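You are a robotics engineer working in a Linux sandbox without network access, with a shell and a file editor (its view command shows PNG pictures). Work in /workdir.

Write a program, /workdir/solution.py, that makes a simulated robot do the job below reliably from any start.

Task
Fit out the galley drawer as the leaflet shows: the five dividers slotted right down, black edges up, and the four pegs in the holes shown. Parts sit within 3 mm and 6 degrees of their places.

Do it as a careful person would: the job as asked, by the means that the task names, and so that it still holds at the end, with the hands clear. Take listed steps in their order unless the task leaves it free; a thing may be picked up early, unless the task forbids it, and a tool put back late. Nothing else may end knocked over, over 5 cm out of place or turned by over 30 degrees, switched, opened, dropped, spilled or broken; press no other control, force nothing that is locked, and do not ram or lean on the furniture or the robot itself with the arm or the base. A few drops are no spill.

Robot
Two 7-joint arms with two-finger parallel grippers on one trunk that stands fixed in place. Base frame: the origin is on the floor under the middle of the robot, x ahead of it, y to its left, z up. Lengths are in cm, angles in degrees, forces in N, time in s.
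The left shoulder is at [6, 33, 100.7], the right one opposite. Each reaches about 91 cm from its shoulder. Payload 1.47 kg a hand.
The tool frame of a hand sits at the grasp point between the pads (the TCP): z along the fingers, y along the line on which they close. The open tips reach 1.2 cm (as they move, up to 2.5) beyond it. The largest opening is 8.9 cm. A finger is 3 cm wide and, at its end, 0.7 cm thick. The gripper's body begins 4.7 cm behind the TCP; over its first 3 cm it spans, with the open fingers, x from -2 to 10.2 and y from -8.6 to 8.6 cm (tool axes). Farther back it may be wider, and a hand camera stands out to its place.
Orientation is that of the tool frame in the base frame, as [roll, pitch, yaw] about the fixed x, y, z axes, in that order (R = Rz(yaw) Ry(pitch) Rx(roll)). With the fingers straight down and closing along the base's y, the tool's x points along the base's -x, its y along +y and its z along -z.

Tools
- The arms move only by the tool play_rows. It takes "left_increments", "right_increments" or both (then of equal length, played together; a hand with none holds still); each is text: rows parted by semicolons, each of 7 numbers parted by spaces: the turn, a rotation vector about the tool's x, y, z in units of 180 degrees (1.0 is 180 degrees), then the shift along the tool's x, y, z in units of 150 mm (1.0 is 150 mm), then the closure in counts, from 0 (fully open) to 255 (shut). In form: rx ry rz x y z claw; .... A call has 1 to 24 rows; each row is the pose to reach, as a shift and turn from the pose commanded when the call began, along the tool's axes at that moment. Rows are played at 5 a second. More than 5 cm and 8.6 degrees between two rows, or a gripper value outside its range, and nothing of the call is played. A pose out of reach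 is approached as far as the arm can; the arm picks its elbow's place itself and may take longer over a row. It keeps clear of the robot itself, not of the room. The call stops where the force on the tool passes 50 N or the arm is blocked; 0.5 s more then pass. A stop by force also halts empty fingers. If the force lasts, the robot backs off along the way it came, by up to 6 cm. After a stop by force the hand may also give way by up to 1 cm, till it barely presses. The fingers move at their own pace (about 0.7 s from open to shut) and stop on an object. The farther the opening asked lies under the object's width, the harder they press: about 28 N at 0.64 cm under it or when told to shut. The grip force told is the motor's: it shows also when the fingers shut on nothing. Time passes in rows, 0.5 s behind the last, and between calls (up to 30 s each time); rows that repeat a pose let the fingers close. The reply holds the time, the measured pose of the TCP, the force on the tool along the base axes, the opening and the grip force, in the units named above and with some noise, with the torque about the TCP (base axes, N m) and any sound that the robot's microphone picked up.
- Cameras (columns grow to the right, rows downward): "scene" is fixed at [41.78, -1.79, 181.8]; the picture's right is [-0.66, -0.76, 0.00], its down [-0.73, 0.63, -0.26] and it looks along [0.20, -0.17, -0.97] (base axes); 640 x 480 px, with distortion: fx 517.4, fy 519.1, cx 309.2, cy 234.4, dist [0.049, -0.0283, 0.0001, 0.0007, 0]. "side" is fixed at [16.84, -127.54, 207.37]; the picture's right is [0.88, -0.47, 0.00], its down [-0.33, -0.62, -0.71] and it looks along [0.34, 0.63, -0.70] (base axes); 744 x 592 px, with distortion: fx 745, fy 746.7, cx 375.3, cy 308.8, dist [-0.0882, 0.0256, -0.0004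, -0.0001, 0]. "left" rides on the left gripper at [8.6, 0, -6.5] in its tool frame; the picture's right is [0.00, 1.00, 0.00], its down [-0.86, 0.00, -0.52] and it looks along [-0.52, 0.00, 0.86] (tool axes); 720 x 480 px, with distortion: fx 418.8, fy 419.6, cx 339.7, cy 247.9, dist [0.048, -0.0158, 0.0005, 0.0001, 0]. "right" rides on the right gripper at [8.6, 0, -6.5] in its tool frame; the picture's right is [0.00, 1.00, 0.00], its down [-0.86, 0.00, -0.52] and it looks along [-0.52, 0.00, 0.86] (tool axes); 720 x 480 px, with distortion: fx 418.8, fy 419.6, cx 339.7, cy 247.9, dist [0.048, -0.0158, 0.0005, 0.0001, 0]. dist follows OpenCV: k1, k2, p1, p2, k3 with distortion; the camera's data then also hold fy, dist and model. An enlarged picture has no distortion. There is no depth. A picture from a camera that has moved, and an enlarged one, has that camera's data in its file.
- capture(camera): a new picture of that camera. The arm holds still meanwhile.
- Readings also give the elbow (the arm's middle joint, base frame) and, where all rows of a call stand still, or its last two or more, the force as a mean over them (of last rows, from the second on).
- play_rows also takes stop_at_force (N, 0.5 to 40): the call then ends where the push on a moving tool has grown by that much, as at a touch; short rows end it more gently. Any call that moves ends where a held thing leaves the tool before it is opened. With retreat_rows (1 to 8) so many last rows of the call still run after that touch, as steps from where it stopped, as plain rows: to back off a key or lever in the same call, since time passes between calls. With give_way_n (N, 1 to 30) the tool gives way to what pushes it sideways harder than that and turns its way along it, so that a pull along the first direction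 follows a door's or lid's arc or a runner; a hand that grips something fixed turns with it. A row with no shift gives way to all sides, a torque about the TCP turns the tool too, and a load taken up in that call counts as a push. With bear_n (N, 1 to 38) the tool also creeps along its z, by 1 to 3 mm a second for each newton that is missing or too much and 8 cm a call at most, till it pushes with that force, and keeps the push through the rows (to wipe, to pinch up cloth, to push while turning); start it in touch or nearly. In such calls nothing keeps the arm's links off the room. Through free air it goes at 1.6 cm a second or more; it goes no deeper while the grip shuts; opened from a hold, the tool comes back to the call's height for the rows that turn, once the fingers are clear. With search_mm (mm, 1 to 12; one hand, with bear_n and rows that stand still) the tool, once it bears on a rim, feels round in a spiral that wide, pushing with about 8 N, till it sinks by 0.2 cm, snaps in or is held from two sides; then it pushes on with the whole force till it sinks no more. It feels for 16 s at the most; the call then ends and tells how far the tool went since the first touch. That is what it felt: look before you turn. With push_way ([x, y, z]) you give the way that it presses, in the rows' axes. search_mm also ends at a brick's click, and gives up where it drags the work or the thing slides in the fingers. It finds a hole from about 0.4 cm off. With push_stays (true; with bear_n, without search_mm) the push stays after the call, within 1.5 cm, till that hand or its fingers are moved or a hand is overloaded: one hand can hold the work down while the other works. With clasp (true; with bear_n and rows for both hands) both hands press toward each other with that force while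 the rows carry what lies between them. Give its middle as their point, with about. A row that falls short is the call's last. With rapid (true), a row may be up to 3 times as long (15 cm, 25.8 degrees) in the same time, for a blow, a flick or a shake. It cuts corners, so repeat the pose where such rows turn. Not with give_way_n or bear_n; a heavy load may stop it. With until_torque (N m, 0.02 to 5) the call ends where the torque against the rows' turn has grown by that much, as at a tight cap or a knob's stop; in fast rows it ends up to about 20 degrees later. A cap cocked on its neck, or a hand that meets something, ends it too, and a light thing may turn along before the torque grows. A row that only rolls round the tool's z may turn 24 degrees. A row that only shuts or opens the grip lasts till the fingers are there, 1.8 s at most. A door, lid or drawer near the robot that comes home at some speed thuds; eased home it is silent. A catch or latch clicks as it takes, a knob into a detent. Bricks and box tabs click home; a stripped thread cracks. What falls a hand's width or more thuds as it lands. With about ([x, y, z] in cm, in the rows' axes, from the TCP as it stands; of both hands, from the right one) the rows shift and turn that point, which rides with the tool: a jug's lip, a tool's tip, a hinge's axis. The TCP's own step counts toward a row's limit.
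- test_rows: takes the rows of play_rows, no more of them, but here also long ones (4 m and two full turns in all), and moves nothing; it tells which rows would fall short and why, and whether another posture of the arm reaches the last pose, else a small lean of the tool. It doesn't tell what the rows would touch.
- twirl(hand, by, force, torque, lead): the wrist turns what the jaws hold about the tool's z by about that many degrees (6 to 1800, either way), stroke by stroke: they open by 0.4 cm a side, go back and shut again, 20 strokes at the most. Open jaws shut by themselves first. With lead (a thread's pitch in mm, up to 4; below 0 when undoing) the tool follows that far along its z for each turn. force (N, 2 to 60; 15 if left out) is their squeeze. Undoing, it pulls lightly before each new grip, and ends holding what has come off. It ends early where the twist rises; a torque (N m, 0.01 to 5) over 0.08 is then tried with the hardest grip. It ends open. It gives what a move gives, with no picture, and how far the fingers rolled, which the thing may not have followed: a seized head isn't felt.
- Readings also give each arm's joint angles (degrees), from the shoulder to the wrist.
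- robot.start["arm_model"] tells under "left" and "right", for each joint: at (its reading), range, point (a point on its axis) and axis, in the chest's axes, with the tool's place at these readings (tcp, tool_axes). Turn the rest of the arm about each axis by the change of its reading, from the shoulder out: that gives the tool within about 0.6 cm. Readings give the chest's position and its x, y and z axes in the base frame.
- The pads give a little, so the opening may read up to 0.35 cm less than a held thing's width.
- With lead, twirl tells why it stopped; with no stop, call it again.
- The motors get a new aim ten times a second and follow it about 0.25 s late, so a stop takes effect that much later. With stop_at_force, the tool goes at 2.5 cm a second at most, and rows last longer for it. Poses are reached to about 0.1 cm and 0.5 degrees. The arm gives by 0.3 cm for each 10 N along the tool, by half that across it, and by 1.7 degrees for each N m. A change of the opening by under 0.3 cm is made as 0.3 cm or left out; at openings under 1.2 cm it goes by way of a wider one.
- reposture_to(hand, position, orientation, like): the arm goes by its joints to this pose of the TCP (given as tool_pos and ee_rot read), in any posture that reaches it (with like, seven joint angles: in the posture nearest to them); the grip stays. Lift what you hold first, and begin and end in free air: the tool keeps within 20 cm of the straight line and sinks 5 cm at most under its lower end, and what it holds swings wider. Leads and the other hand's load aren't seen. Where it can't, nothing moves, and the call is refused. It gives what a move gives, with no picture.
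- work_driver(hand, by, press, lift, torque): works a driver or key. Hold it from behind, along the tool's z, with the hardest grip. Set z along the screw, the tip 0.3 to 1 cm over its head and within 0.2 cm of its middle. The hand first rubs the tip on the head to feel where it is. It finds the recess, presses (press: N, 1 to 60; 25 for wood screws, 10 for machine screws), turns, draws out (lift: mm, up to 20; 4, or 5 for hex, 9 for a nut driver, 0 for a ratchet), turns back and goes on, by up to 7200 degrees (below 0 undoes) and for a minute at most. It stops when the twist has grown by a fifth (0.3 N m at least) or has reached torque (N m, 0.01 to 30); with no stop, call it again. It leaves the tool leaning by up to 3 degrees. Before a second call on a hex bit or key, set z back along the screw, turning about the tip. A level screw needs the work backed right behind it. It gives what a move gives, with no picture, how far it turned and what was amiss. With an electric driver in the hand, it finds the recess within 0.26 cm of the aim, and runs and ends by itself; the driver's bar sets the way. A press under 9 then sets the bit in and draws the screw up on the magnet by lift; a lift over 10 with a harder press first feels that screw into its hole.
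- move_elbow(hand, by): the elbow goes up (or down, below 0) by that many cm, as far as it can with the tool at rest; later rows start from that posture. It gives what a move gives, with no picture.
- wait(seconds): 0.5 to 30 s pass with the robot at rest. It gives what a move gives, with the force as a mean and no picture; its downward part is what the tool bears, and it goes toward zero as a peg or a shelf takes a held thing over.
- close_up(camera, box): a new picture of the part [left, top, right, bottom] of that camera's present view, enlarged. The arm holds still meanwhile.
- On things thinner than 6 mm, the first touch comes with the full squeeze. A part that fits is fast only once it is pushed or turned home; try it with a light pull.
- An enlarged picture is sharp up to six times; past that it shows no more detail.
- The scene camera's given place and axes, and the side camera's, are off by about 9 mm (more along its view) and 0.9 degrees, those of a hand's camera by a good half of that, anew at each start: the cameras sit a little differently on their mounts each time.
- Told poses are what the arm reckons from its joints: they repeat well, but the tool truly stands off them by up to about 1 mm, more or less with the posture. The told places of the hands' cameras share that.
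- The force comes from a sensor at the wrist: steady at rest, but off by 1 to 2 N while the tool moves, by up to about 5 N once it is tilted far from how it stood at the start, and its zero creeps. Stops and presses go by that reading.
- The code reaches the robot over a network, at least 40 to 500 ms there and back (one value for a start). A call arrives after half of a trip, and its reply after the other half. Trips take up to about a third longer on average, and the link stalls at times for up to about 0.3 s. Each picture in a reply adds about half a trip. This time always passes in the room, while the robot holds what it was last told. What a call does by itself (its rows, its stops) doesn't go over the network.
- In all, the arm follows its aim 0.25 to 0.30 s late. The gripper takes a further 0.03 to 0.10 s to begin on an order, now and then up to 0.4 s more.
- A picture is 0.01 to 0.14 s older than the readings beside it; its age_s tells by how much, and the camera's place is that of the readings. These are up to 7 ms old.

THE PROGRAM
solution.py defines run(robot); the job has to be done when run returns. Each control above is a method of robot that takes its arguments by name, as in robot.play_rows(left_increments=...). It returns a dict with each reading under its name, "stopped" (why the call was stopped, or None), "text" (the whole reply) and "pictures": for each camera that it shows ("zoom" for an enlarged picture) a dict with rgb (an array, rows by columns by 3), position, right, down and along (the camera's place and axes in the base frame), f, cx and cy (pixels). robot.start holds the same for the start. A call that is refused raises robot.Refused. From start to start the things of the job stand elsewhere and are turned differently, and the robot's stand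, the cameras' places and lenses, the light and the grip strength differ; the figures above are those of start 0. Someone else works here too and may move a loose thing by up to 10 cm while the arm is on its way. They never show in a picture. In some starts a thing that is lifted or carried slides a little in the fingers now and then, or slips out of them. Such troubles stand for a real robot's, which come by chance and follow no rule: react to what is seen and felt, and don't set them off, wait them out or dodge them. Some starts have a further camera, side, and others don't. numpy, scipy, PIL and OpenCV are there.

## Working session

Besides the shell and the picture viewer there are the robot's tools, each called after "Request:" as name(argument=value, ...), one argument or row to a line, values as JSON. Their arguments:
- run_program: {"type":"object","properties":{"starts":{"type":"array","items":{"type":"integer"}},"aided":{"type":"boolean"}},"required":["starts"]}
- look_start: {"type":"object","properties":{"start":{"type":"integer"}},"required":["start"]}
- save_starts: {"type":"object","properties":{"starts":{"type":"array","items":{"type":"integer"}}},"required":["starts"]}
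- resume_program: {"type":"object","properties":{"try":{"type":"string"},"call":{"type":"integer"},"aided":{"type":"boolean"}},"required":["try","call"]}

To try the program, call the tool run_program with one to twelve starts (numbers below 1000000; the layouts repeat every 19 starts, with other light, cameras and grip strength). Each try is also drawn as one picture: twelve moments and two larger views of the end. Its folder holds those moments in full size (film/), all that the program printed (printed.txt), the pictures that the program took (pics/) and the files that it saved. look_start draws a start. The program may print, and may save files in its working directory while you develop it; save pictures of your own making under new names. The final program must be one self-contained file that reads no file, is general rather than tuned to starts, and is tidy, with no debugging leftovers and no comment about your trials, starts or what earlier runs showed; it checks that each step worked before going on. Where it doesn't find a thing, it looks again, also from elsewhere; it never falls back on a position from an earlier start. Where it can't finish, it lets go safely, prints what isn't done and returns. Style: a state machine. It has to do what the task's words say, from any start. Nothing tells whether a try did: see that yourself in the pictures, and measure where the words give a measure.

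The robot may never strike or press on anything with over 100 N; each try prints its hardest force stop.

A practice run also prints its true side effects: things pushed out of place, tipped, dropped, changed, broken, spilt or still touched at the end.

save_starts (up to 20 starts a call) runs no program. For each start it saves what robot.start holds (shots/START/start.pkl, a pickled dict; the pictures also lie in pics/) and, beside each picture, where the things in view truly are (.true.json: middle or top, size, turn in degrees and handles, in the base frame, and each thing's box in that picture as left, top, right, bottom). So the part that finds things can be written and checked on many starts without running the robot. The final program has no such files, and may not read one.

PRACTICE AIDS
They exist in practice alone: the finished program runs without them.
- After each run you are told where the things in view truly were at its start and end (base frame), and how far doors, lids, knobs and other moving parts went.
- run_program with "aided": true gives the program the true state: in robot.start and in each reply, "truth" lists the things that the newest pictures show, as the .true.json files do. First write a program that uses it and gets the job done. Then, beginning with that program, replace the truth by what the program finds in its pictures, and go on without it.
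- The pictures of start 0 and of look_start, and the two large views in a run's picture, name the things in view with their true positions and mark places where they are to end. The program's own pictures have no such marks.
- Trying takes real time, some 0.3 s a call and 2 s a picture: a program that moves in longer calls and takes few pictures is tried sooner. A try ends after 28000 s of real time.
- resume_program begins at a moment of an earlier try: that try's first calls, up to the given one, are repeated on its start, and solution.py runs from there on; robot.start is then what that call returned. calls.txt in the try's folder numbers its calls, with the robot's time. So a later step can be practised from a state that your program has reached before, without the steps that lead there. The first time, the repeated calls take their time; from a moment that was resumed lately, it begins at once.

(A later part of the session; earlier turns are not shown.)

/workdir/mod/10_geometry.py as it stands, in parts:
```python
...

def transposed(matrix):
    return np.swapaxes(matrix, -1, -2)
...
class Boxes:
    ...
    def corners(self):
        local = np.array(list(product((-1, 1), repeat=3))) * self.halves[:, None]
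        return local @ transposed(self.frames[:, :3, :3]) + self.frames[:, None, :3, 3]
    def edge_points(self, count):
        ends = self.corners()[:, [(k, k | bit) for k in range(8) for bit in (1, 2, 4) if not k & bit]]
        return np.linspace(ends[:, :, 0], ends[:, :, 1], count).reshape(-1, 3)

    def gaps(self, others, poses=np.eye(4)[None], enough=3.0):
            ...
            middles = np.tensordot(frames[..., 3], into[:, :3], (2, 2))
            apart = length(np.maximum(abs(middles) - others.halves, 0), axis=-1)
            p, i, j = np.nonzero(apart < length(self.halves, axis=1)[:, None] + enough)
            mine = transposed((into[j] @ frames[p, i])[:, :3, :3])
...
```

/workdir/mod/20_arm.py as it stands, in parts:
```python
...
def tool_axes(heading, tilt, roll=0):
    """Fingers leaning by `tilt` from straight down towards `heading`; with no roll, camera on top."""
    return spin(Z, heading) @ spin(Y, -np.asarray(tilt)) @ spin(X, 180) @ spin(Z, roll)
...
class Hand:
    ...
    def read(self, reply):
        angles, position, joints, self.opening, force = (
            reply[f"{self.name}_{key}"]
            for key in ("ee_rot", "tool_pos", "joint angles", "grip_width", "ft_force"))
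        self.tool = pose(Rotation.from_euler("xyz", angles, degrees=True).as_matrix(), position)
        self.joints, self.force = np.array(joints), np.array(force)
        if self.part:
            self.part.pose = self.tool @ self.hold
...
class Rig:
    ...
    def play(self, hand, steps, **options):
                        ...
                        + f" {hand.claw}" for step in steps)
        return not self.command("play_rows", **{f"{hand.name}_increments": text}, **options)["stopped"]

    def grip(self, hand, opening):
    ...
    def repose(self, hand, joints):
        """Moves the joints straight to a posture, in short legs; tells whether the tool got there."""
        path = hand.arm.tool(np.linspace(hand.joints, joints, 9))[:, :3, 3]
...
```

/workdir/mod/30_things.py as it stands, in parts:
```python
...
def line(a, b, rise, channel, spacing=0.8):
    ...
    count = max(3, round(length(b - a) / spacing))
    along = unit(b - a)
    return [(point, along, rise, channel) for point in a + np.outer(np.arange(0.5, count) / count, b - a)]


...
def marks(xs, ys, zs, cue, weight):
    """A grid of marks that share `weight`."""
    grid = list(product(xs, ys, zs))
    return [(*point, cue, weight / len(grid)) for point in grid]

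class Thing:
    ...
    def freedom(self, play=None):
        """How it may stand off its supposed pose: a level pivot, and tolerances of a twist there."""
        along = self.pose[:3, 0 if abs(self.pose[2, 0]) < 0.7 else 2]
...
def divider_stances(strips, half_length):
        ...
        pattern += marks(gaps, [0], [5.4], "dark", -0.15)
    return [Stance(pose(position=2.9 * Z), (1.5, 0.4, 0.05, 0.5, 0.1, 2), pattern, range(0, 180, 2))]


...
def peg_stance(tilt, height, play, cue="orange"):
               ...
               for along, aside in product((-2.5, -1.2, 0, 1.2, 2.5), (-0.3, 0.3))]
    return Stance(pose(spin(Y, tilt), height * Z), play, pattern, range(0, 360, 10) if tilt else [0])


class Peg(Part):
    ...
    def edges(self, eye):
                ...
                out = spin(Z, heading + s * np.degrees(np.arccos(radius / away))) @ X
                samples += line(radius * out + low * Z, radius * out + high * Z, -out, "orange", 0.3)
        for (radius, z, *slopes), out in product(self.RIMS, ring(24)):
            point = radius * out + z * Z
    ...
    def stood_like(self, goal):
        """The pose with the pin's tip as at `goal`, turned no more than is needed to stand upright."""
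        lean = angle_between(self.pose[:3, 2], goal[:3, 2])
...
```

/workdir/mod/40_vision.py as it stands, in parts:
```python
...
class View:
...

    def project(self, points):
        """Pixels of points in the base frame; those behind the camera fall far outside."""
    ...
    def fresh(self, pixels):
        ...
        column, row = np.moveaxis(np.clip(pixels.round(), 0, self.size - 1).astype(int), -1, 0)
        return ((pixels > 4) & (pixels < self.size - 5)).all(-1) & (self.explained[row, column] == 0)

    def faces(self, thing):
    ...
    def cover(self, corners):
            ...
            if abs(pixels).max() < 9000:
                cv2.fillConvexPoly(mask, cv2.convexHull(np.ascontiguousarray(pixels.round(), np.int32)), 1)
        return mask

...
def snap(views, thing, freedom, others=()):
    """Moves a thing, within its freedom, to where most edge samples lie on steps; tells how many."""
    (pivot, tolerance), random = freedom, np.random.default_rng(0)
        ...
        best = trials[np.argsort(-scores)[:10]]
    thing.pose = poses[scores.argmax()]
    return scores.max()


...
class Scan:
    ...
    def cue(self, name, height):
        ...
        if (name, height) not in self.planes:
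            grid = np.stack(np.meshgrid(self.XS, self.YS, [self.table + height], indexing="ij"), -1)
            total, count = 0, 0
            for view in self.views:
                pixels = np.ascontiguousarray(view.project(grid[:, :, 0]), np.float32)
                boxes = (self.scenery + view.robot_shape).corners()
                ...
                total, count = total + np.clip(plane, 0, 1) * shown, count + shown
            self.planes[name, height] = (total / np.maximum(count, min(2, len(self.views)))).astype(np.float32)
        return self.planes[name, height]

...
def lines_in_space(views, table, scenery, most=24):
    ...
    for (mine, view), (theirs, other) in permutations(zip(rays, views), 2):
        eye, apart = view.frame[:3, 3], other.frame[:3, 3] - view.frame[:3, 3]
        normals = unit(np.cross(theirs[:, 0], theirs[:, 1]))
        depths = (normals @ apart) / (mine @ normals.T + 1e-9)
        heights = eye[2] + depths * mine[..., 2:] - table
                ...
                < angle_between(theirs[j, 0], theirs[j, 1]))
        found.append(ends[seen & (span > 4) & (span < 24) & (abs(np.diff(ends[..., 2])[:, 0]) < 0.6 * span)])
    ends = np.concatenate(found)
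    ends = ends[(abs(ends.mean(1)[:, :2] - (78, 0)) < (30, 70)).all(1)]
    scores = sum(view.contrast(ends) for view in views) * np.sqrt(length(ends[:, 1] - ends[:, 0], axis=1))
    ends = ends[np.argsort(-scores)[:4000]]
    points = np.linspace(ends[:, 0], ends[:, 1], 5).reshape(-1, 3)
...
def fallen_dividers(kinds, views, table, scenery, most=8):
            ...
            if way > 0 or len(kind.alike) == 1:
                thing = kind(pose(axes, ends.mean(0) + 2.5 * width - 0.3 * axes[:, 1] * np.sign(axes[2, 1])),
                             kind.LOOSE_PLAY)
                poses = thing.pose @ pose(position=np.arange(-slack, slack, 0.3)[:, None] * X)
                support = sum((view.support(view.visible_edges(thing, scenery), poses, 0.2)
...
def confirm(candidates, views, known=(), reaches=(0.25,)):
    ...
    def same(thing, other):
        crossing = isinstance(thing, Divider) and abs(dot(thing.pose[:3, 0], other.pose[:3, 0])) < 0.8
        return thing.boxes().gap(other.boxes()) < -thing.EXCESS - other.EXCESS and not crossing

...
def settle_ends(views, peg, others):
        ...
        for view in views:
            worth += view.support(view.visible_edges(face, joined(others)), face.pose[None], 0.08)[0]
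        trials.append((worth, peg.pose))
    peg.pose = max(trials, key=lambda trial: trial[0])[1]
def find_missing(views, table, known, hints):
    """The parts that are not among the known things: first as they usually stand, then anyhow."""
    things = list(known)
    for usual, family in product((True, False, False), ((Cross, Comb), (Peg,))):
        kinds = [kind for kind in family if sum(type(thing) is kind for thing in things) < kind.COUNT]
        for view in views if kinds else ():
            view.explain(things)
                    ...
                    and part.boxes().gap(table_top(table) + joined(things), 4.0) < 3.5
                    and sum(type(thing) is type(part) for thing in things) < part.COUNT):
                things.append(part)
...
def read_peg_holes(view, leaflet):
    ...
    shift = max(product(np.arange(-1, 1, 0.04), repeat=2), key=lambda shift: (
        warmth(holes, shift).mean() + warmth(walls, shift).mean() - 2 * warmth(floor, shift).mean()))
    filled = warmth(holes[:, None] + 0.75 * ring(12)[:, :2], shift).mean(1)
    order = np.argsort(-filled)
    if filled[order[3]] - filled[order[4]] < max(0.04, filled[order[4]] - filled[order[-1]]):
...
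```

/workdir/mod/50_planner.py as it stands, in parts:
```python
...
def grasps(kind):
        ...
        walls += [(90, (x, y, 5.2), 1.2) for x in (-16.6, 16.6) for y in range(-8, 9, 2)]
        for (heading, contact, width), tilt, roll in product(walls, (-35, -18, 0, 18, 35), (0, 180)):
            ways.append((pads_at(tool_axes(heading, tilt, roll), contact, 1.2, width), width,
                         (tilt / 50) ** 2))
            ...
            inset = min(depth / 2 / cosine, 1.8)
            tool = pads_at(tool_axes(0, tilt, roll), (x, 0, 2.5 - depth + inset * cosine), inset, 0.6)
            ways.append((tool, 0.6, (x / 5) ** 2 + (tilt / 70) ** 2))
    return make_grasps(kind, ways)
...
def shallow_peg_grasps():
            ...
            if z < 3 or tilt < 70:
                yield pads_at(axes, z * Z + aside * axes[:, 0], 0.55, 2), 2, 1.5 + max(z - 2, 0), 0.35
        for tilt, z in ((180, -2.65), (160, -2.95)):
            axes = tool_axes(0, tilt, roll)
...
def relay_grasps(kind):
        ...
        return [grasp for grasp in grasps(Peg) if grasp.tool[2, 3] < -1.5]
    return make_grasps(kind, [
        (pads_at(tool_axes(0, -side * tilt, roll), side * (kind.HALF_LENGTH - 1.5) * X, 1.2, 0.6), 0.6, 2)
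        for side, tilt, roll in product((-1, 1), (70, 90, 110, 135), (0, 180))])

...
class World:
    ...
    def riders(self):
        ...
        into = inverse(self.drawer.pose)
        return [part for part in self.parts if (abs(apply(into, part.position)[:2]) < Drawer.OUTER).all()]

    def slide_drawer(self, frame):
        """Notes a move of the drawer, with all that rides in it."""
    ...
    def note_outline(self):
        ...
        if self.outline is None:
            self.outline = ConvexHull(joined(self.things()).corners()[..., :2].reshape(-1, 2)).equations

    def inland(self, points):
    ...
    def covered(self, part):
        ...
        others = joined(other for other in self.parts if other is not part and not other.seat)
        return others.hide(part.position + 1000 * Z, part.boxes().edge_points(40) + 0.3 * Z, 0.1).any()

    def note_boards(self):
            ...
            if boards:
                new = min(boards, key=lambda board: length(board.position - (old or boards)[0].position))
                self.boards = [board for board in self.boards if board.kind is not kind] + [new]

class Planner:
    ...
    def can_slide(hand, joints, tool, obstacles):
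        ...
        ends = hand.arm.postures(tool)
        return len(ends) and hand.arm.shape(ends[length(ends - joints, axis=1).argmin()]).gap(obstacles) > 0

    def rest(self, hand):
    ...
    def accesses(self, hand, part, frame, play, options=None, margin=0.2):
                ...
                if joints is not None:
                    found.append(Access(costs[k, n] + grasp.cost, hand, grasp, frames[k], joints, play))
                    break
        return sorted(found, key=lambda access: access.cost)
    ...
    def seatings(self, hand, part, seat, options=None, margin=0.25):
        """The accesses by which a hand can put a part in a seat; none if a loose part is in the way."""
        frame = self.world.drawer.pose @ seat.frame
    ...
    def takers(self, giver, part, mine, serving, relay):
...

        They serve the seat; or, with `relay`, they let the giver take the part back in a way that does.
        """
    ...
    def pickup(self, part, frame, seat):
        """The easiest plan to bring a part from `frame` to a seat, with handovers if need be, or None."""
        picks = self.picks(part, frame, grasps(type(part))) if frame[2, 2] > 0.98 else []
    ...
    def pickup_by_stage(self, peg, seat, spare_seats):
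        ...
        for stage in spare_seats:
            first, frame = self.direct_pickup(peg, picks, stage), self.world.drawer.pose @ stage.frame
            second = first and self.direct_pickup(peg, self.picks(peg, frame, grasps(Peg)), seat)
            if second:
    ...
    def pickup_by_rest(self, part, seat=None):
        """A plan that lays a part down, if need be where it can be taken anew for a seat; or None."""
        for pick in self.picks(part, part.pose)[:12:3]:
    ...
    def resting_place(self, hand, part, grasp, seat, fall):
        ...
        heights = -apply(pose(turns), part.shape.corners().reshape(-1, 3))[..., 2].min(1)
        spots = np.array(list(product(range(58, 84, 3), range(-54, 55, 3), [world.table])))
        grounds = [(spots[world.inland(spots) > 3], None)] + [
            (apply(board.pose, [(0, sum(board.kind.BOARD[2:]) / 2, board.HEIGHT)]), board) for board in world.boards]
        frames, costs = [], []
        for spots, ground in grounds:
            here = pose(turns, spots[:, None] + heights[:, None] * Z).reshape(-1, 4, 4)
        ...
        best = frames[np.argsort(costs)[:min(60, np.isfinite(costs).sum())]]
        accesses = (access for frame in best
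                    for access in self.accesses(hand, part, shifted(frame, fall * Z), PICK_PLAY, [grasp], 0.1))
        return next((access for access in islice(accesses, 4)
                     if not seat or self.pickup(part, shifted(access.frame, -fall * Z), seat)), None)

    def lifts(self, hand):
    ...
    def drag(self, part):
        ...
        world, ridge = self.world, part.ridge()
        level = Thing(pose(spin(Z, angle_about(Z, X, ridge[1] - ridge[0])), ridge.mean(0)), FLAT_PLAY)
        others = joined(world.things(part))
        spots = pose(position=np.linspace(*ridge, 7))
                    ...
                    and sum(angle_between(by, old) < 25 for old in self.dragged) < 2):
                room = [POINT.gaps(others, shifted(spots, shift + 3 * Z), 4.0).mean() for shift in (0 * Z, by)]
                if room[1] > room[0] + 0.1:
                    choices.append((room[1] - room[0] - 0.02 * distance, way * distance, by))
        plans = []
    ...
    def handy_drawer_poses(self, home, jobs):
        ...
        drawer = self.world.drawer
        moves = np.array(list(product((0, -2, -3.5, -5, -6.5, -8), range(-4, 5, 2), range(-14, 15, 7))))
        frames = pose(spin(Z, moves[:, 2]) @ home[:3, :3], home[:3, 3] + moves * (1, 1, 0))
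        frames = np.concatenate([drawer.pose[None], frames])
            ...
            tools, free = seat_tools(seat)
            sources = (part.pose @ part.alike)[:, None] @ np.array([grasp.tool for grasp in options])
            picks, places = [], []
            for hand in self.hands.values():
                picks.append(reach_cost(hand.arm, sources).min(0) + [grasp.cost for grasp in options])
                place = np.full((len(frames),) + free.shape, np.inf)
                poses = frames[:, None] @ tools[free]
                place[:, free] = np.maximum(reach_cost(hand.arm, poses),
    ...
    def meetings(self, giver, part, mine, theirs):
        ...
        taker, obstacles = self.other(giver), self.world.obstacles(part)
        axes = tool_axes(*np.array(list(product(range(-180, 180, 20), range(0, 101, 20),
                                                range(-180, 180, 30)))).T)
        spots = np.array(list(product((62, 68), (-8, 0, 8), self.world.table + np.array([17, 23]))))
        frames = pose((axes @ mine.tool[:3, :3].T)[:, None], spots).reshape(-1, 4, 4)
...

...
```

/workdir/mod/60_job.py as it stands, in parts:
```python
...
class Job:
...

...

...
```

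```bash
cd /workdir; cp -r mod mod_bak6; cat > tmp/e1.py <<'EOF'
from ed import sub
sub('10', ('''        ends = self.corners()[:, [(k, k | bit) for k in range(8) for bit in (1, 2, 4) if not k & bit]]
''','''        pairs = [(k, k | bit) for k in range(8) for bit in (1, 2, 4) if not k & bit]
        ends = self.corners()[:, pairs]
'''),
('''            apart = length(np.maximum(abs(middles) - others.halves, 0), axis=-1)
            p, i, j = np.nonzero(apart <''','''            away = length(np.maximum(abs(middles) - others.halves, 0), axis=-1)
            p, i, j = np.nonzero(away <'''))
sub('20', ('"""Fingers leaning by `tilt` from straight down towards `heading`; with no roll, camera on top."""',
 '"""Fingers leaning by `tilt` from straight down towards `heading`; unrolled, camera on top."""'),
('''        return not self.command("play_rows", **{f"{hand.name}_increments": text}, **options)["stopped"]
''','''        reply = self.command("play_rows", **{f"{hand.name}_increments": text}, **options)
        return not reply["stopped"]
'''),
('"""Moves the joints straight to a posture, in short legs; tells whether the tool got there."""',
 '"""Moves the joints straight to a posture in short legs; tells whether the tool arrived."""'),
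('''        angles, position, joints, self.opening, force = (
            reply[f"{self.name}_{key}"]
            for key in ("ee_rot", "tool_pos", "joint angles", "grip_width", "ft_force"))''',
'''        angles, position, joints, self.opening = (
            reply[f"{self.name}_{key}"]
            for key in ("ee_rot", "tool_pos", "joint angles", "grip_width"))'''),
("        self.joints, self.force = np.array(joints), np.array(force)\n","        self.joints = np.array(joints)\n"))
sub('30', ('''    along = unit(b - a)
    return [(point, along, rise, channel) for point in a + np.outer(np.arange(0.5, count) / count, b - a)]
''','''    along, shares = unit(b - a), np.arange(0.5, count) / count
    return [(point, along, rise, channel) for point in a + np.outer(shares, b - a)]
'''),
('"""How it may stand off its supposed pose: a level pivot, and tolerances of a twist there."""',
 '"""How it may stand off its supposed pose: a level pivot and the tolerances of a twist."""'),
('''    return [Stance(pose(position=2.9 * Z), (1.5, 0.4, 0.05, 0.5, 0.1, 2), pattern, range(0, 180, 2))]
''','''    play = (1.5, 0.4, 0.05, 0.5, 0.1, 2)
    return [Stance(pose(position=2.9 * Z), play, pattern, range(0, 180, 2))]
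'''),
('''    return Stance(pose(spin(Y, tilt), height * Z), play, pattern, range(0, 360, 10) if tilt else [0])
''','''    turns = range(0, 360, 10) if tilt else [0]
    return Stance(pose(spin(Y, tilt), height * Z), play, pattern, turns)
'''),
('''                samples += line(radius * out + low * Z, radius * out + high * Z, -out, "orange", 0.3)
''','''                side = radius * out
                samples += line(side + low * Z, side + high * Z, -out, "orange", 0.3)
'''),
('''"""The pose with the pin's tip as at `goal`, turned no more than is needed to stand upright."""''',
 '''"""The pose with the pin's tip as at `goal`, turned just enough to stand upright."""'''))
sub('40', ('''        return ((pixels > 4) & (pixels < self.size - 5)).all(-1) & (self.explained[row, column] == 0)
''','''        inside = ((pixels > 4) & (pixels < self.size - 5)).all(-1)
        return inside & (self.explained[row, column] == 0)
'''),
('''                cv2.fillConvexPoly(mask, cv2.convexHull(np.ascontiguousarray(pixels.round(), np.int32)), 1)
''','''                hull = cv2.convexHull(np.ascontiguousarray(pixels.round(), np.int32))
                cv2.fillConvexPoly(mask, hull, 1)
'''),
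('"""Moves a thing, within its freedom, to where most edge samples lie on steps; tells how many."""',
 '"""Moves a thing, within its freedom, to where most of its edge samples lie on steps."""'),
('''    thing.pose = poses[scores.argmax()]
    return scores.max()
''','''    thing.pose = poses[scores.argmax()]
'''),
('''            self.planes[name, height] = (total / np.maximum(count, min(2, len(self.views)))).astype(np.float32)
''','''            count = np.maximum(count, min(2, len(self.views)))
            self.planes[name, height] = (total / count).astype(np.float32)
'''),
('''        eye, apart = view.frame[:3, 3], other.frame[:3, 3] - view.frame[:3, 3]''','''        eye, baseline = view.frame[:3, 3], other.frame[:3, 3] - view.frame[:3, 3]'''),
("depths = (normals @ apart)","depths = (normals @ baseline)"),
('''        found.append(ends[seen & (span > 4) & (span < 24) & (abs(np.diff(ends[..., 2])[:, 0]) < 0.6 * span)])
''','''        low = abs(ends[:, 1, 2] - ends[:, 0, 2]) < 0.6 * span
        found.append(ends[seen & low & (span > 4) & (span < 24)])
'''),
('''    scores = sum(view.contrast(ends) for view in views) * np.sqrt(length(ends[:, 1] - ends[:, 0], axis=1))
''','''    spans = length(ends[:, 1] - ends[:, 0], axis=1)
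    scores = sum(view.contrast(ends) for view in views) * np.sqrt(spans)
'''),
('''                thing = kind(pose(axes, ends.mean(0) + 2.5 * width - 0.3 * axes[:, 1] * np.sign(axes[2, 1])),
                             kind.LOOSE_PLAY)
''','''                middle = ends.mean(0) + 2.5 * width - 0.3 * axes[:, 1] * np.sign(axes[2, 1])
                thing = kind(pose(axes, middle), kind.LOOSE_PLAY)
'''),
('''        crossing = isinstance(thing, Divider) and abs(dot(thing.pose[:3, 0], other.pose[:3, 0])) < 0.8
''','''        crossing = isinstance(thing, Divider) and abs(thing.pose[:3, 0] @ other.pose[:3, 0]) < 0.8
'''),
('''            worth += view.support(view.visible_edges(face, joined(others)), face.pose[None], 0.08)[0]
''','''            edges = view.visible_edges(face, joined(others))
            worth += view.support(edges, face.pose[None], 0.08)[0]
'''),
('''    things = list(known)
    for usual, family''','''    def missing(kind):
        return sum(type(thing) is kind for thing in things) < kind.COUNT

    things = list(known)
    for usual, family'''),
('''        kinds = [kind for kind in family if sum(type(thing) is kind for thing in things) < kind.COUNT]
''','''        kinds = list(filter(missing, family))
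'''),
('''                    and sum(type(thing) is type(part) for thing in things) < part.COUNT):''','''                    and missing(type(part))):'''),
('''        warmth(holes, shift).mean() + warmth(walls, shift).mean() - 2 * warmth(floor, shift).mean()))
''','''        warmth(holes, shift).mean() + warmth(walls, shift).mean()
        - 2 * warmth(floor, shift).mean()))
'''))
sub('50', ('''        for (heading, contact, width), tilt, roll in product(walls, (-35, -18, 0, 18, 35), (0, 180)):
''','''        tilts = (-35, -18, 0, 18, 35)
        for (heading, contact, width), tilt, roll in product(walls, tilts, (0, 180)):
'''),
('''            tool = pads_at(tool_axes(0, tilt, roll), (x, 0, 2.5 - depth + inset * cosine), inset, 0.6)
''','''            contact = (x, 0, 2.5 - depth + inset * cosine)
            tool = pads_at(tool_axes(0, tilt, roll), contact, inset, 0.6)
'''),
('''                yield pads_at(axes, z * Z + aside * axes[:, 0], 0.55, 2), 2, 1.5 + max(z - 2, 0), 0.35
''','''                cost = 1.5 + max(z - 2, 0)
                yield pads_at(axes, z * Z + aside * axes[:, 0], 0.55, 2), 2, cost, 0.35
'''),
('''    return make_grasps(kind, [
        (pads_at(tool_axes(0, -side * tilt, roll), side * (kind.HALF_LENGTH - 1.5) * X, 1.2, 0.6), 0.6, 2)
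''','''    end = (kind.HALF_LENGTH - 1.5) * X
    return make_grasps(kind, [
        (pads_at(tool_axes(0, -side * tilt, roll), side * end, 1.2, 0.6), 0.6, 2)
'''),
('''        return [part for part in self.parts if (abs(apply(into, part.position)[:2]) < Drawer.OUTER).all()]
''','''        return [part for part in self.parts
                if (abs(apply(into, part.position)[:2]) < Drawer.OUTER).all()]
'''),
('''            self.outline = ConvexHull(joined(self.things()).corners()[..., :2].reshape(-1, 2)).equations
''','''            corners = joined(self.things()).corners()[..., :2].reshape(-1, 2)
            self.outline = ConvexHull(corners).equations
'''),
('''        return others.hide(part.position + 1000 * Z, part.boxes().edge_points(40) + 0.3 * Z, 0.1).any()
''','''        points = part.boxes().edge_points(40) + 0.3 * Z
        return others.hide(part.position + 1000 * Z, points, 0.1).any()
'''),
('''                new = min(boards, key=lambda board: length(board.position - (old or boards)[0].position))
''','''                last = (old or boards)[0].position
                new = min(boards, key=lambda board: length(board.position - last))
'''),
('''        return len(ends) and hand.arm.shape(ends[length(ends - joints, axis=1).argmin()]).gap(obstacles) > 0
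''','''        nearest = ends[np.argsort(length(ends - joints, axis=1))[:1]]
        return any(hand.arm.shape(end).gap(obstacles) > 0 for end in nearest)
'''),
('''                    found.append(Access(costs[k, n] + grasp.cost, hand, grasp, frames[k], joints, play))
''','''                    cost = costs[k, n] + grasp.cost
                    found.append(Access(cost, hand, grasp, frames[k], joints, play))
'''),
('"""The accesses by which a hand can put a part in a seat; none if a loose part is in the way."""',
 '"""The accesses by which a hand can seat a part; none if a loose part is in the way."""'),
("They serve the seat; or, with `relay`, they let the giver take the part back in a way that does.",
 "They serve the seat; with `relay`, they let the giver take the part back in a way that does."),
('"""The easiest plan to bring a part from `frame` to a seat, with handovers if need be, or None."""',
 '"""The easiest plan to bring a part from `frame` to a seat, perhaps handed over; or None."""'),
('''            first, frame = self.direct_pickup(peg, picks, stage), self.world.drawer.pose @ stage.frame
''','''            frame = self.world.drawer.pose @ stage.frame
            first = self.direct_pickup(peg, picks, stage)
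'''),
('"""A plan that lays a part down, if need be where it can be taken anew for a seat; or None."""',
 '"""A plan to lay a part down, if need be where it can be taken anew for a seat; or None."""'),
('''        grounds = [(spots[world.inland(spots) > 3], None)] + [
            (apply(board.pose, [(0, sum(board.kind.BOARD[2:]) / 2, board.HEIGHT)]), board) for board in world.boards]
''','''        grounds = [(spots[world.inland(spots) > 3], None)] + [
            (apply(board.pose, [(0, sum(board.kind.BOARD[2:]) / 2, board.HEIGHT)]), board)
            for board in world.boards]
'''),
('''        accesses = (access for frame in best
                    for access in self.accesses(hand, part, shifted(frame, fall * Z), PICK_PLAY, [grasp], 0.1))
        return next((access for access in islice(accesses, 4)
                     if not seat or self.pickup(part, shifted(access.frame, -fall * Z), seat)), None)
''','''        accesses = (access for frame in shifted(best, fall * Z)
                    for access in self.accesses(hand, part, frame, PICK_PLAY, [grasp], 0.1))
        for access in islice(accesses, 4):
            if not seat or self.pickup(part, shifted(access.frame, -fall * Z), seat):
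                return access
        return None
'''),
('''        level = Thing(pose(spin(Z, angle_about(Z, X, ridge[1] - ridge[0])), ridge.mean(0)), FLAT_PLAY)
''','''        heading = angle_about(Z, X, ridge[1] - ridge[0])
        level = Thing(pose(spin(Z, heading), ridge.mean(0)), FLAT_PLAY)
'''),
('''                room = [POINT.gaps(others, shifted(spots, shift + 3 * Z), 4.0).mean() for shift in (0 * Z, by)]
''','''                room = [POINT.gaps(others, shifted(spots, shift + 3 * Z), 4.0).mean()
                        for shift in (0 * Z, by)]
'''),
('''        moves = np.array(list(product((0, -2, -3.5, -5, -6.5, -8), range(-4, 5, 2), range(-14, 15, 7))))
''','''        moves = grid((0, -2, -3.5, -5, -6.5, -8), range(-4, 5, 2), range(-14, 15, 7))
'''),
('''            sources = (part.pose @ part.alike)[:, None] @ np.array([grasp.tool for grasp in options])
''','''            sources = (part.pose @ part.alike)[:, None] @ [grasp.tool for grasp in options]
'''),
('''                picks.append(reach_cost(hand.arm, sources).min(0) + [grasp.cost for grasp in options])
''','''                picks.append(reach_cost(hand.arm, sources).min(0)
                             + [grasp.cost for grasp in options])
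'''),
('''                if ready is not None and self.can_slide(taker, ready, frame @ theirs.tool, obstacles):
''','''                goal = frame @ theirs.tool
                if ready is not None and self.can_slide(taker, ready, goal, obstacles):
'''),
('''        ways = np.array(list(product(range(-180, 180, 15), range(-20, 61, 10), (0.8, 1, 1.2, 1.45))))
''','''        ways = grid(range(-180, 180, 15), range(-20, 61, 10), (0.8, 1, 1.2, 1.45))
'''),
('''        axes = tool_axes(*np.array(list(product(range(-180, 180, 20), range(0, 101, 20),
                                                range(-180, 180, 30)))).T)
        spots = np.array(list(product((62, 68), (-8, 0, 8), self.world.table + np.array([17, 23]))))
''','''        axes = tool_axes(*grid(range(-180, 180, 20), range(0, 101, 20), range(-180, 180, 30)).T)
        spots = grid((62, 68), (-8, 0, 8), (17, 23)) + self.world.table * Z
'''),
("spots = np.array(list(product(range(58, 84, 3), range(-54, 55, 3), [world.table])))","spots = grid(range(58, 84, 3), range(-54, 55, 3), [world.table])"),
('"""Whether the straight move of the joints is clear, and keeps a held part over the table."""',
 '"""Whether the straight move of the joints is clear and keeps a load over the table."""'))
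sub('10', ('''def transposed(''','''def grid(*values):
    """All combinations of the values, one a row."""
    return np.array(list(product(*values)))


def transposed('''),
("np.array(list(product((-1, 1), repeat=3))) * self.halves","grid((-1, 1), (-1, 1), (-1, 1)) * self.halves"))
sub('30', ('''    grid = list(product(xs, ys, zs))
    return [(*point, cue, weight / len(grid)) for point in grid]''','''    points = list(product(xs, ys, zs))
    return [(*point, cue, weight / len(points)) for point in points]'''))
sub('40', ('''            grid = np.stack(np.meshgrid(''','''            cells = np.stack(np.meshgrid('''),("view.project(grid[:, :, 0])","view.project(cells[:, :, 0])"))
sub('60', ('"""Brings an arm to the first of these postures with a clear way; tells whether any had one."""',
 '"""Brings an arm to the first of these postures with a clear way; tells whether it did."""'),
('''                route = [] if abs(goal - hand.joints).max() < 1.5 else self.planner.route(hand, goal)
                if route is None:
                    break
                if not route or self.rig.repose_by(hand, *route):
''','''                if abs(goal - hand.joints).max() < 1.5:
                    return True
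                route = self.planner.route(hand, goal)
                if not route:
                    break
                if self.rig.repose_by(hand, *route):
'''),
('''        postures = [self.planner.posture(hand, tool, obstacles, near) for near in (like, hand.joints)]
''','''        postures = [self.planner.posture(hand, tool, obstacles, near)
                    for near in (like, hand.joints)]
'''),
('"""Views from high above, each wished as (hand, x, y, swing, tilt), as far as they can be had."""',
 '"""Views from high above, as far as they can be had; a wish is (hand, x, y, swing, tilt)."""'),
("points = apply(drawer.pose, list(product((-14, 0, 10), (-7, 7), [3])))","points = apply(drawer.pose, grid((-14, 0, 10), (-7, 7), [3]))"),
('''                or any((abs(view.slip) > 6 * view.camera.wobble).any() for view in usable)
                or any((abs(view.camera.offset) > 5 * view.camera.tolerance).any() for view in usable)):
''','''                or not all(view.credible for view in usable)):
'''),
('''            leaflet.pose = (search(Leaflet, [view], world.table, [world.drawer], 6, [1.5]) or leaflet).pose
''','''            seen = search(Leaflet, [view], world.table, [world.drawer], 6, [1.5])
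            leaflet.pose = (seen or leaflet).pose
'''),
('''        return [seat for seat in self.seats if all(part.seat is not seat for part in self.world.parts)]
''','''        taken = [part.seat for part in self.world.parts]
        return [seat for seat in self.seats if seat not in taken]
'''),
('''        return [part for part in self.world.parts if type(part) is kind and part.seat not in self.seats]
''','''        return [part for part in self.world.parts
                if type(part) is kind and part.seat not in self.seats]
'''),
('''            if self.shoves < self.MOST_SHOVES and any(self.plan_shove(part, seats[0]) for part in parts):
''','''            if (self.shoves < self.MOST_SHOVES
                    and any(self.plan_shove(part, seats[0]) for part in parts)):
'''),
('''        gaps = {other: other.boxes().gap(part.boxes(), 9) for other in self.world.parts if other.seat}
''','''        gaps = {other: other.boxes().gap(part.boxes(), 9)
                for other in self.world.parts if other.seat}
'''),
('''next(filter(None, (self.planner.pickup_by_rest(other) for other in others)), None)''','''next(filter(None, map(self.planner.pickup_by_rest, others)), None)'''),
('''        if apart(hand.tool, frame @ grasp.back, 4, 20) or not self.rig.slide(hand, frame @ grasp.back):
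            raise Setback(f"the {hand.name} hand is not in line with the {thing.name}")
        back, opening = hand.tool, hand.opening
        goal = frame @ grasp.tool
        if self.rig.slide(hand, goal, 0.4, touch=8) or not apart(goal, hand.tool, 1.3 * grasp.graze, 5):
''','''        back, goal, opening = frame @ grasp.back, frame @ grasp.tool, hand.opening
        if apart(hand.tool, back, 4, 20) or not self.rig.slide(hand, back):
            raise Setback(f"the {hand.name} hand is not in line with the {thing.name}")
        if (self.rig.slide(hand, goal, 0.4, touch=8)
                or not apart(goal, hand.tool, 1.3 * grasp.graze, 5)):
'''),
('''        return self.grasp._replace(tool=tool, back=tool @ inverse(self.grasp.tool) @ self.grasp.back)
''','''        back = tool @ inverse(self.grasp.tool) @ self.grasp.back
        return self.grasp._replace(tool=tool, back=back)
'''),
('''        freedom = pad, np.array((1, 0.2, 0.8, 8, 10, 5) if hand.opening > 3 else (1.2, 0.05, 0.8, 0.3, 10, 0.3))
''','''        play = (1, 0.2, 0.8, 8, 10, 5) if hand.opening > 3 else (1.2, 0.05, 0.8, 0.3, 10, 0.3)
        freedom = pad, np.array(play)
'''),
('''                best = max(best, (trust * seen.worth, seen.share, part.pose), key=lambda trial: trial[0])
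''','''                if trust * seen.worth > best[0]:
                    best = trust * seen.worth, seen.share, part.pose
'''),
('''        if not fit(views, {part: freedom, **{thing: thing.freedom() for thing in others}}, things, 0.25)[part].good:
''','''        freedoms = {part: freedom, **{thing: thing.freedom() for thing in others}}
        if not fit(views, freedoms, things, 0.25)[part].good:
'''),
('''            above = hand.tool
            self.rig.slide(hand, shifted(above, (goal[2, 3] - 0.1 - part.position[2]) * Z), 0.15, touch=8)
''','''            above, depth = hand.tool, part.position[2] - goal[2, 3] + 0.1
            self.rig.slide(hand, shifted(above, -depth * Z), 0.15, touch=8)
'''))
sub('40', ('''    def project(self, points):''','''    @property
    def credible(self):
        """Whether the errors worked out for it are such as a camera can have."""
        return ((abs(self.slip) < 6 * self.camera.wobble).all()
                and (abs(self.camera.offset) < 5 * self.camera.tolerance).all())

    def project(self, points):'''))
sub('90', ("_wrap(Rig, 'command', _cmd)", "_wrap(Rig, 'command', _cmd)\n_wrap(Hand, 'read', lambda s, r, reply: setattr(s, 'force', np.array(reply[s.name + '_ft_force'])))"))
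EOF
PYTHONPATH=. python tmp/e1.py; awk 'length>100{print FILENAME":"FNR": "$0}' mod/[0-8]*.py; grep -n "snap(" mod/*.py; cat tmp/x.py
```

```text
mod/40_vision.py:294:             cells = np.stack(np.meshgrid(self.XS, self.YS, [self.table + height], indexing="ij"), -1)
mod/40_vision.py:259:def snap(views, thing, freedom, others=()):
mod/40_vision.py:277:    snap(views, thing, thing.freedom(), others)
mod/60_job.py:463:                snap(views, part, freedom, things)
_LIMIT[:]=[4500,1800]
_choose=Job.choose; _NO=[0]
def _ch(self):
    try: r=_choose(self); _NO[0]=0; return r
    except Setback:
        _NO[0]+=1
        if _NO[0]>=2: _print('GIVE UP',[(p.name[:3],p.position.round(1).tolist(),round(angle_between(p.pose[:3,2],Z))) for p in self.loose(self.open_seats()[0].kind)]); return None
        raise
_ch.__name__='choose'; Job.choose=_ch
```

```bash
cd /workdir; cat > tmp/e1.py <<'EOF'
from ed import sub
sub('40', ('''            cells = np.stack(np.meshgrid(self.XS, self.YS, [self.table + height], indexing="ij"), -1)
''','''            cells = np.stack(np.broadcast_arrays(self.XS[:, None], self.YS, self.table + height), -1)
'''.replace("            cells = np.stack(np.broadcast_arrays(self.XS[:, None], self.YS, self.table + height), -1)","            level = self.table + height\n            cells = np.stack(np.broadcast_arrays(self.XS[:, None], self.YS, level), -1)")),
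("view.project(cells[:, :, 0])","view.project(cells)"),
("> self.table + height + 0.1]","> level + 0.1]"))
EOF
PYTHONPATH=. python tmp/e1.py; export OMP_NUM_THREADS=1 OPENBLAS_NUM_THREADS=1; timeout 300 python tmp/dry.py n 2 30 34 62 7 8 ; cat tmp/rm.py; timeout 200 python tmp/rm.py 22:58 | head; ./build.sh tmp/x.py
```

```text
2 0 cros table [72.   8.7 76.5] t16 ax[ 1. -0. -0.] | DRAG[0. 3.] lS2c6 ok m6 4s
30 5 peg drawer [68.5 -2.3 77.8] t58 ax[-0.6  0.6  0.5] | *comlL1c3 SET_DOWN lL2tc7 ok *comlL1c3 ok rest[74.7 39.2 78.3] t0 m12 49s
34 5 comb table [ 71.9 -10.3  76.1] t88 ax[ 1.  -0.1  0. ] | *comlUc14 H ok DRAG[-0.1 -1.4] rL5c11 H ok m17 4s
62 10 comb table [ 72.4 -21.1  76.1] t39 ax[1. 0. 0.] | *comrUc3 ok DRAG[12.   0.6] rS2tc24 H H ok m19 3s
7 1 peg drawer [63.2 14.3 78.8] t33 ax[-0.4 -0.4  0.8] | lL2c5 ok m4 2s
8 1 comb table [ 73.3 -10.5  76.1] t89 ax[ 1.  -0.1  0. ] | rL5c12 H ok m8 1s
# redo find_missing on logged cases and compare
exec(open('dev.py').read())
import re
def desc(t): return '%s%s t%.0f %d/%d' % (t.name[:3], t.position.round(1), angle_between(t.pose[:3, 2], Z), *t.agreement[:2]) if t.agreement else '%s%s t%.0f' % (t.name[:3], t.position.round(1), angle_between(t.pose[:3, 2], Z))
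def redo(run,start,ns=None,boards=True):
    R=Replay(run,start)
    for n,f in enumerate(R.F):
        if 'hints' not in f or (ns and n not in ns): continue
        views,table,known,hints,found=missing_case(R,n); t0=time.time(); o=[]
        for b in [t for t in known if type(t) is Board]*boards:
            last=b.pose
            for b.play in (FLAT_PLAY, tuple(2.5 * np.array(FLAT_PLAY))):
                s=measure(views,b,known+[h for h in hints if h.play!=Seat.PLAY]).share
                if s>.65: break
                b.pose=last
            d=untwist(inverse(last)@b.pose); o.append('B%.2f/%.1f'%(s,length(d[:3])))
        new=find_missing(views,table,known,hints)
        same=lambda a,b: type(a) is type(b) and length(a.position-b.position)<.4 and angle_between(a.pose[:3,2],b.pose[:3,2])<6
        plus=[desc(a) for a in new if not any(same(a,b) for b in found)]; minus=[desc(b) for b in found if not any(same(a,b) for a in new)]
        print(run,start,n,len(views),*o,'%.0fs'%(time.time()-t0),*(['PLUS']+plus if plus else []),*(['MINUS']+minus if minus else []),flush=True)
if __name__=='__main__':
    for a in sys.argv[1:]:
        p=a.split(':'); redo(int(p[0]),int(p[1]),list(map(int,p[2].split(','))) if len(p)>2 else None)
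22 58 4 5 8s
22 58 54 15 B0.85/0.0 B0.87/0.0 9s
22 58 60 15 B0.87/0.0 B0.87/0.0 9s
22 58 103 7 B0.90/0.0 B0.84/0.0 1s
2708 solution.py
```

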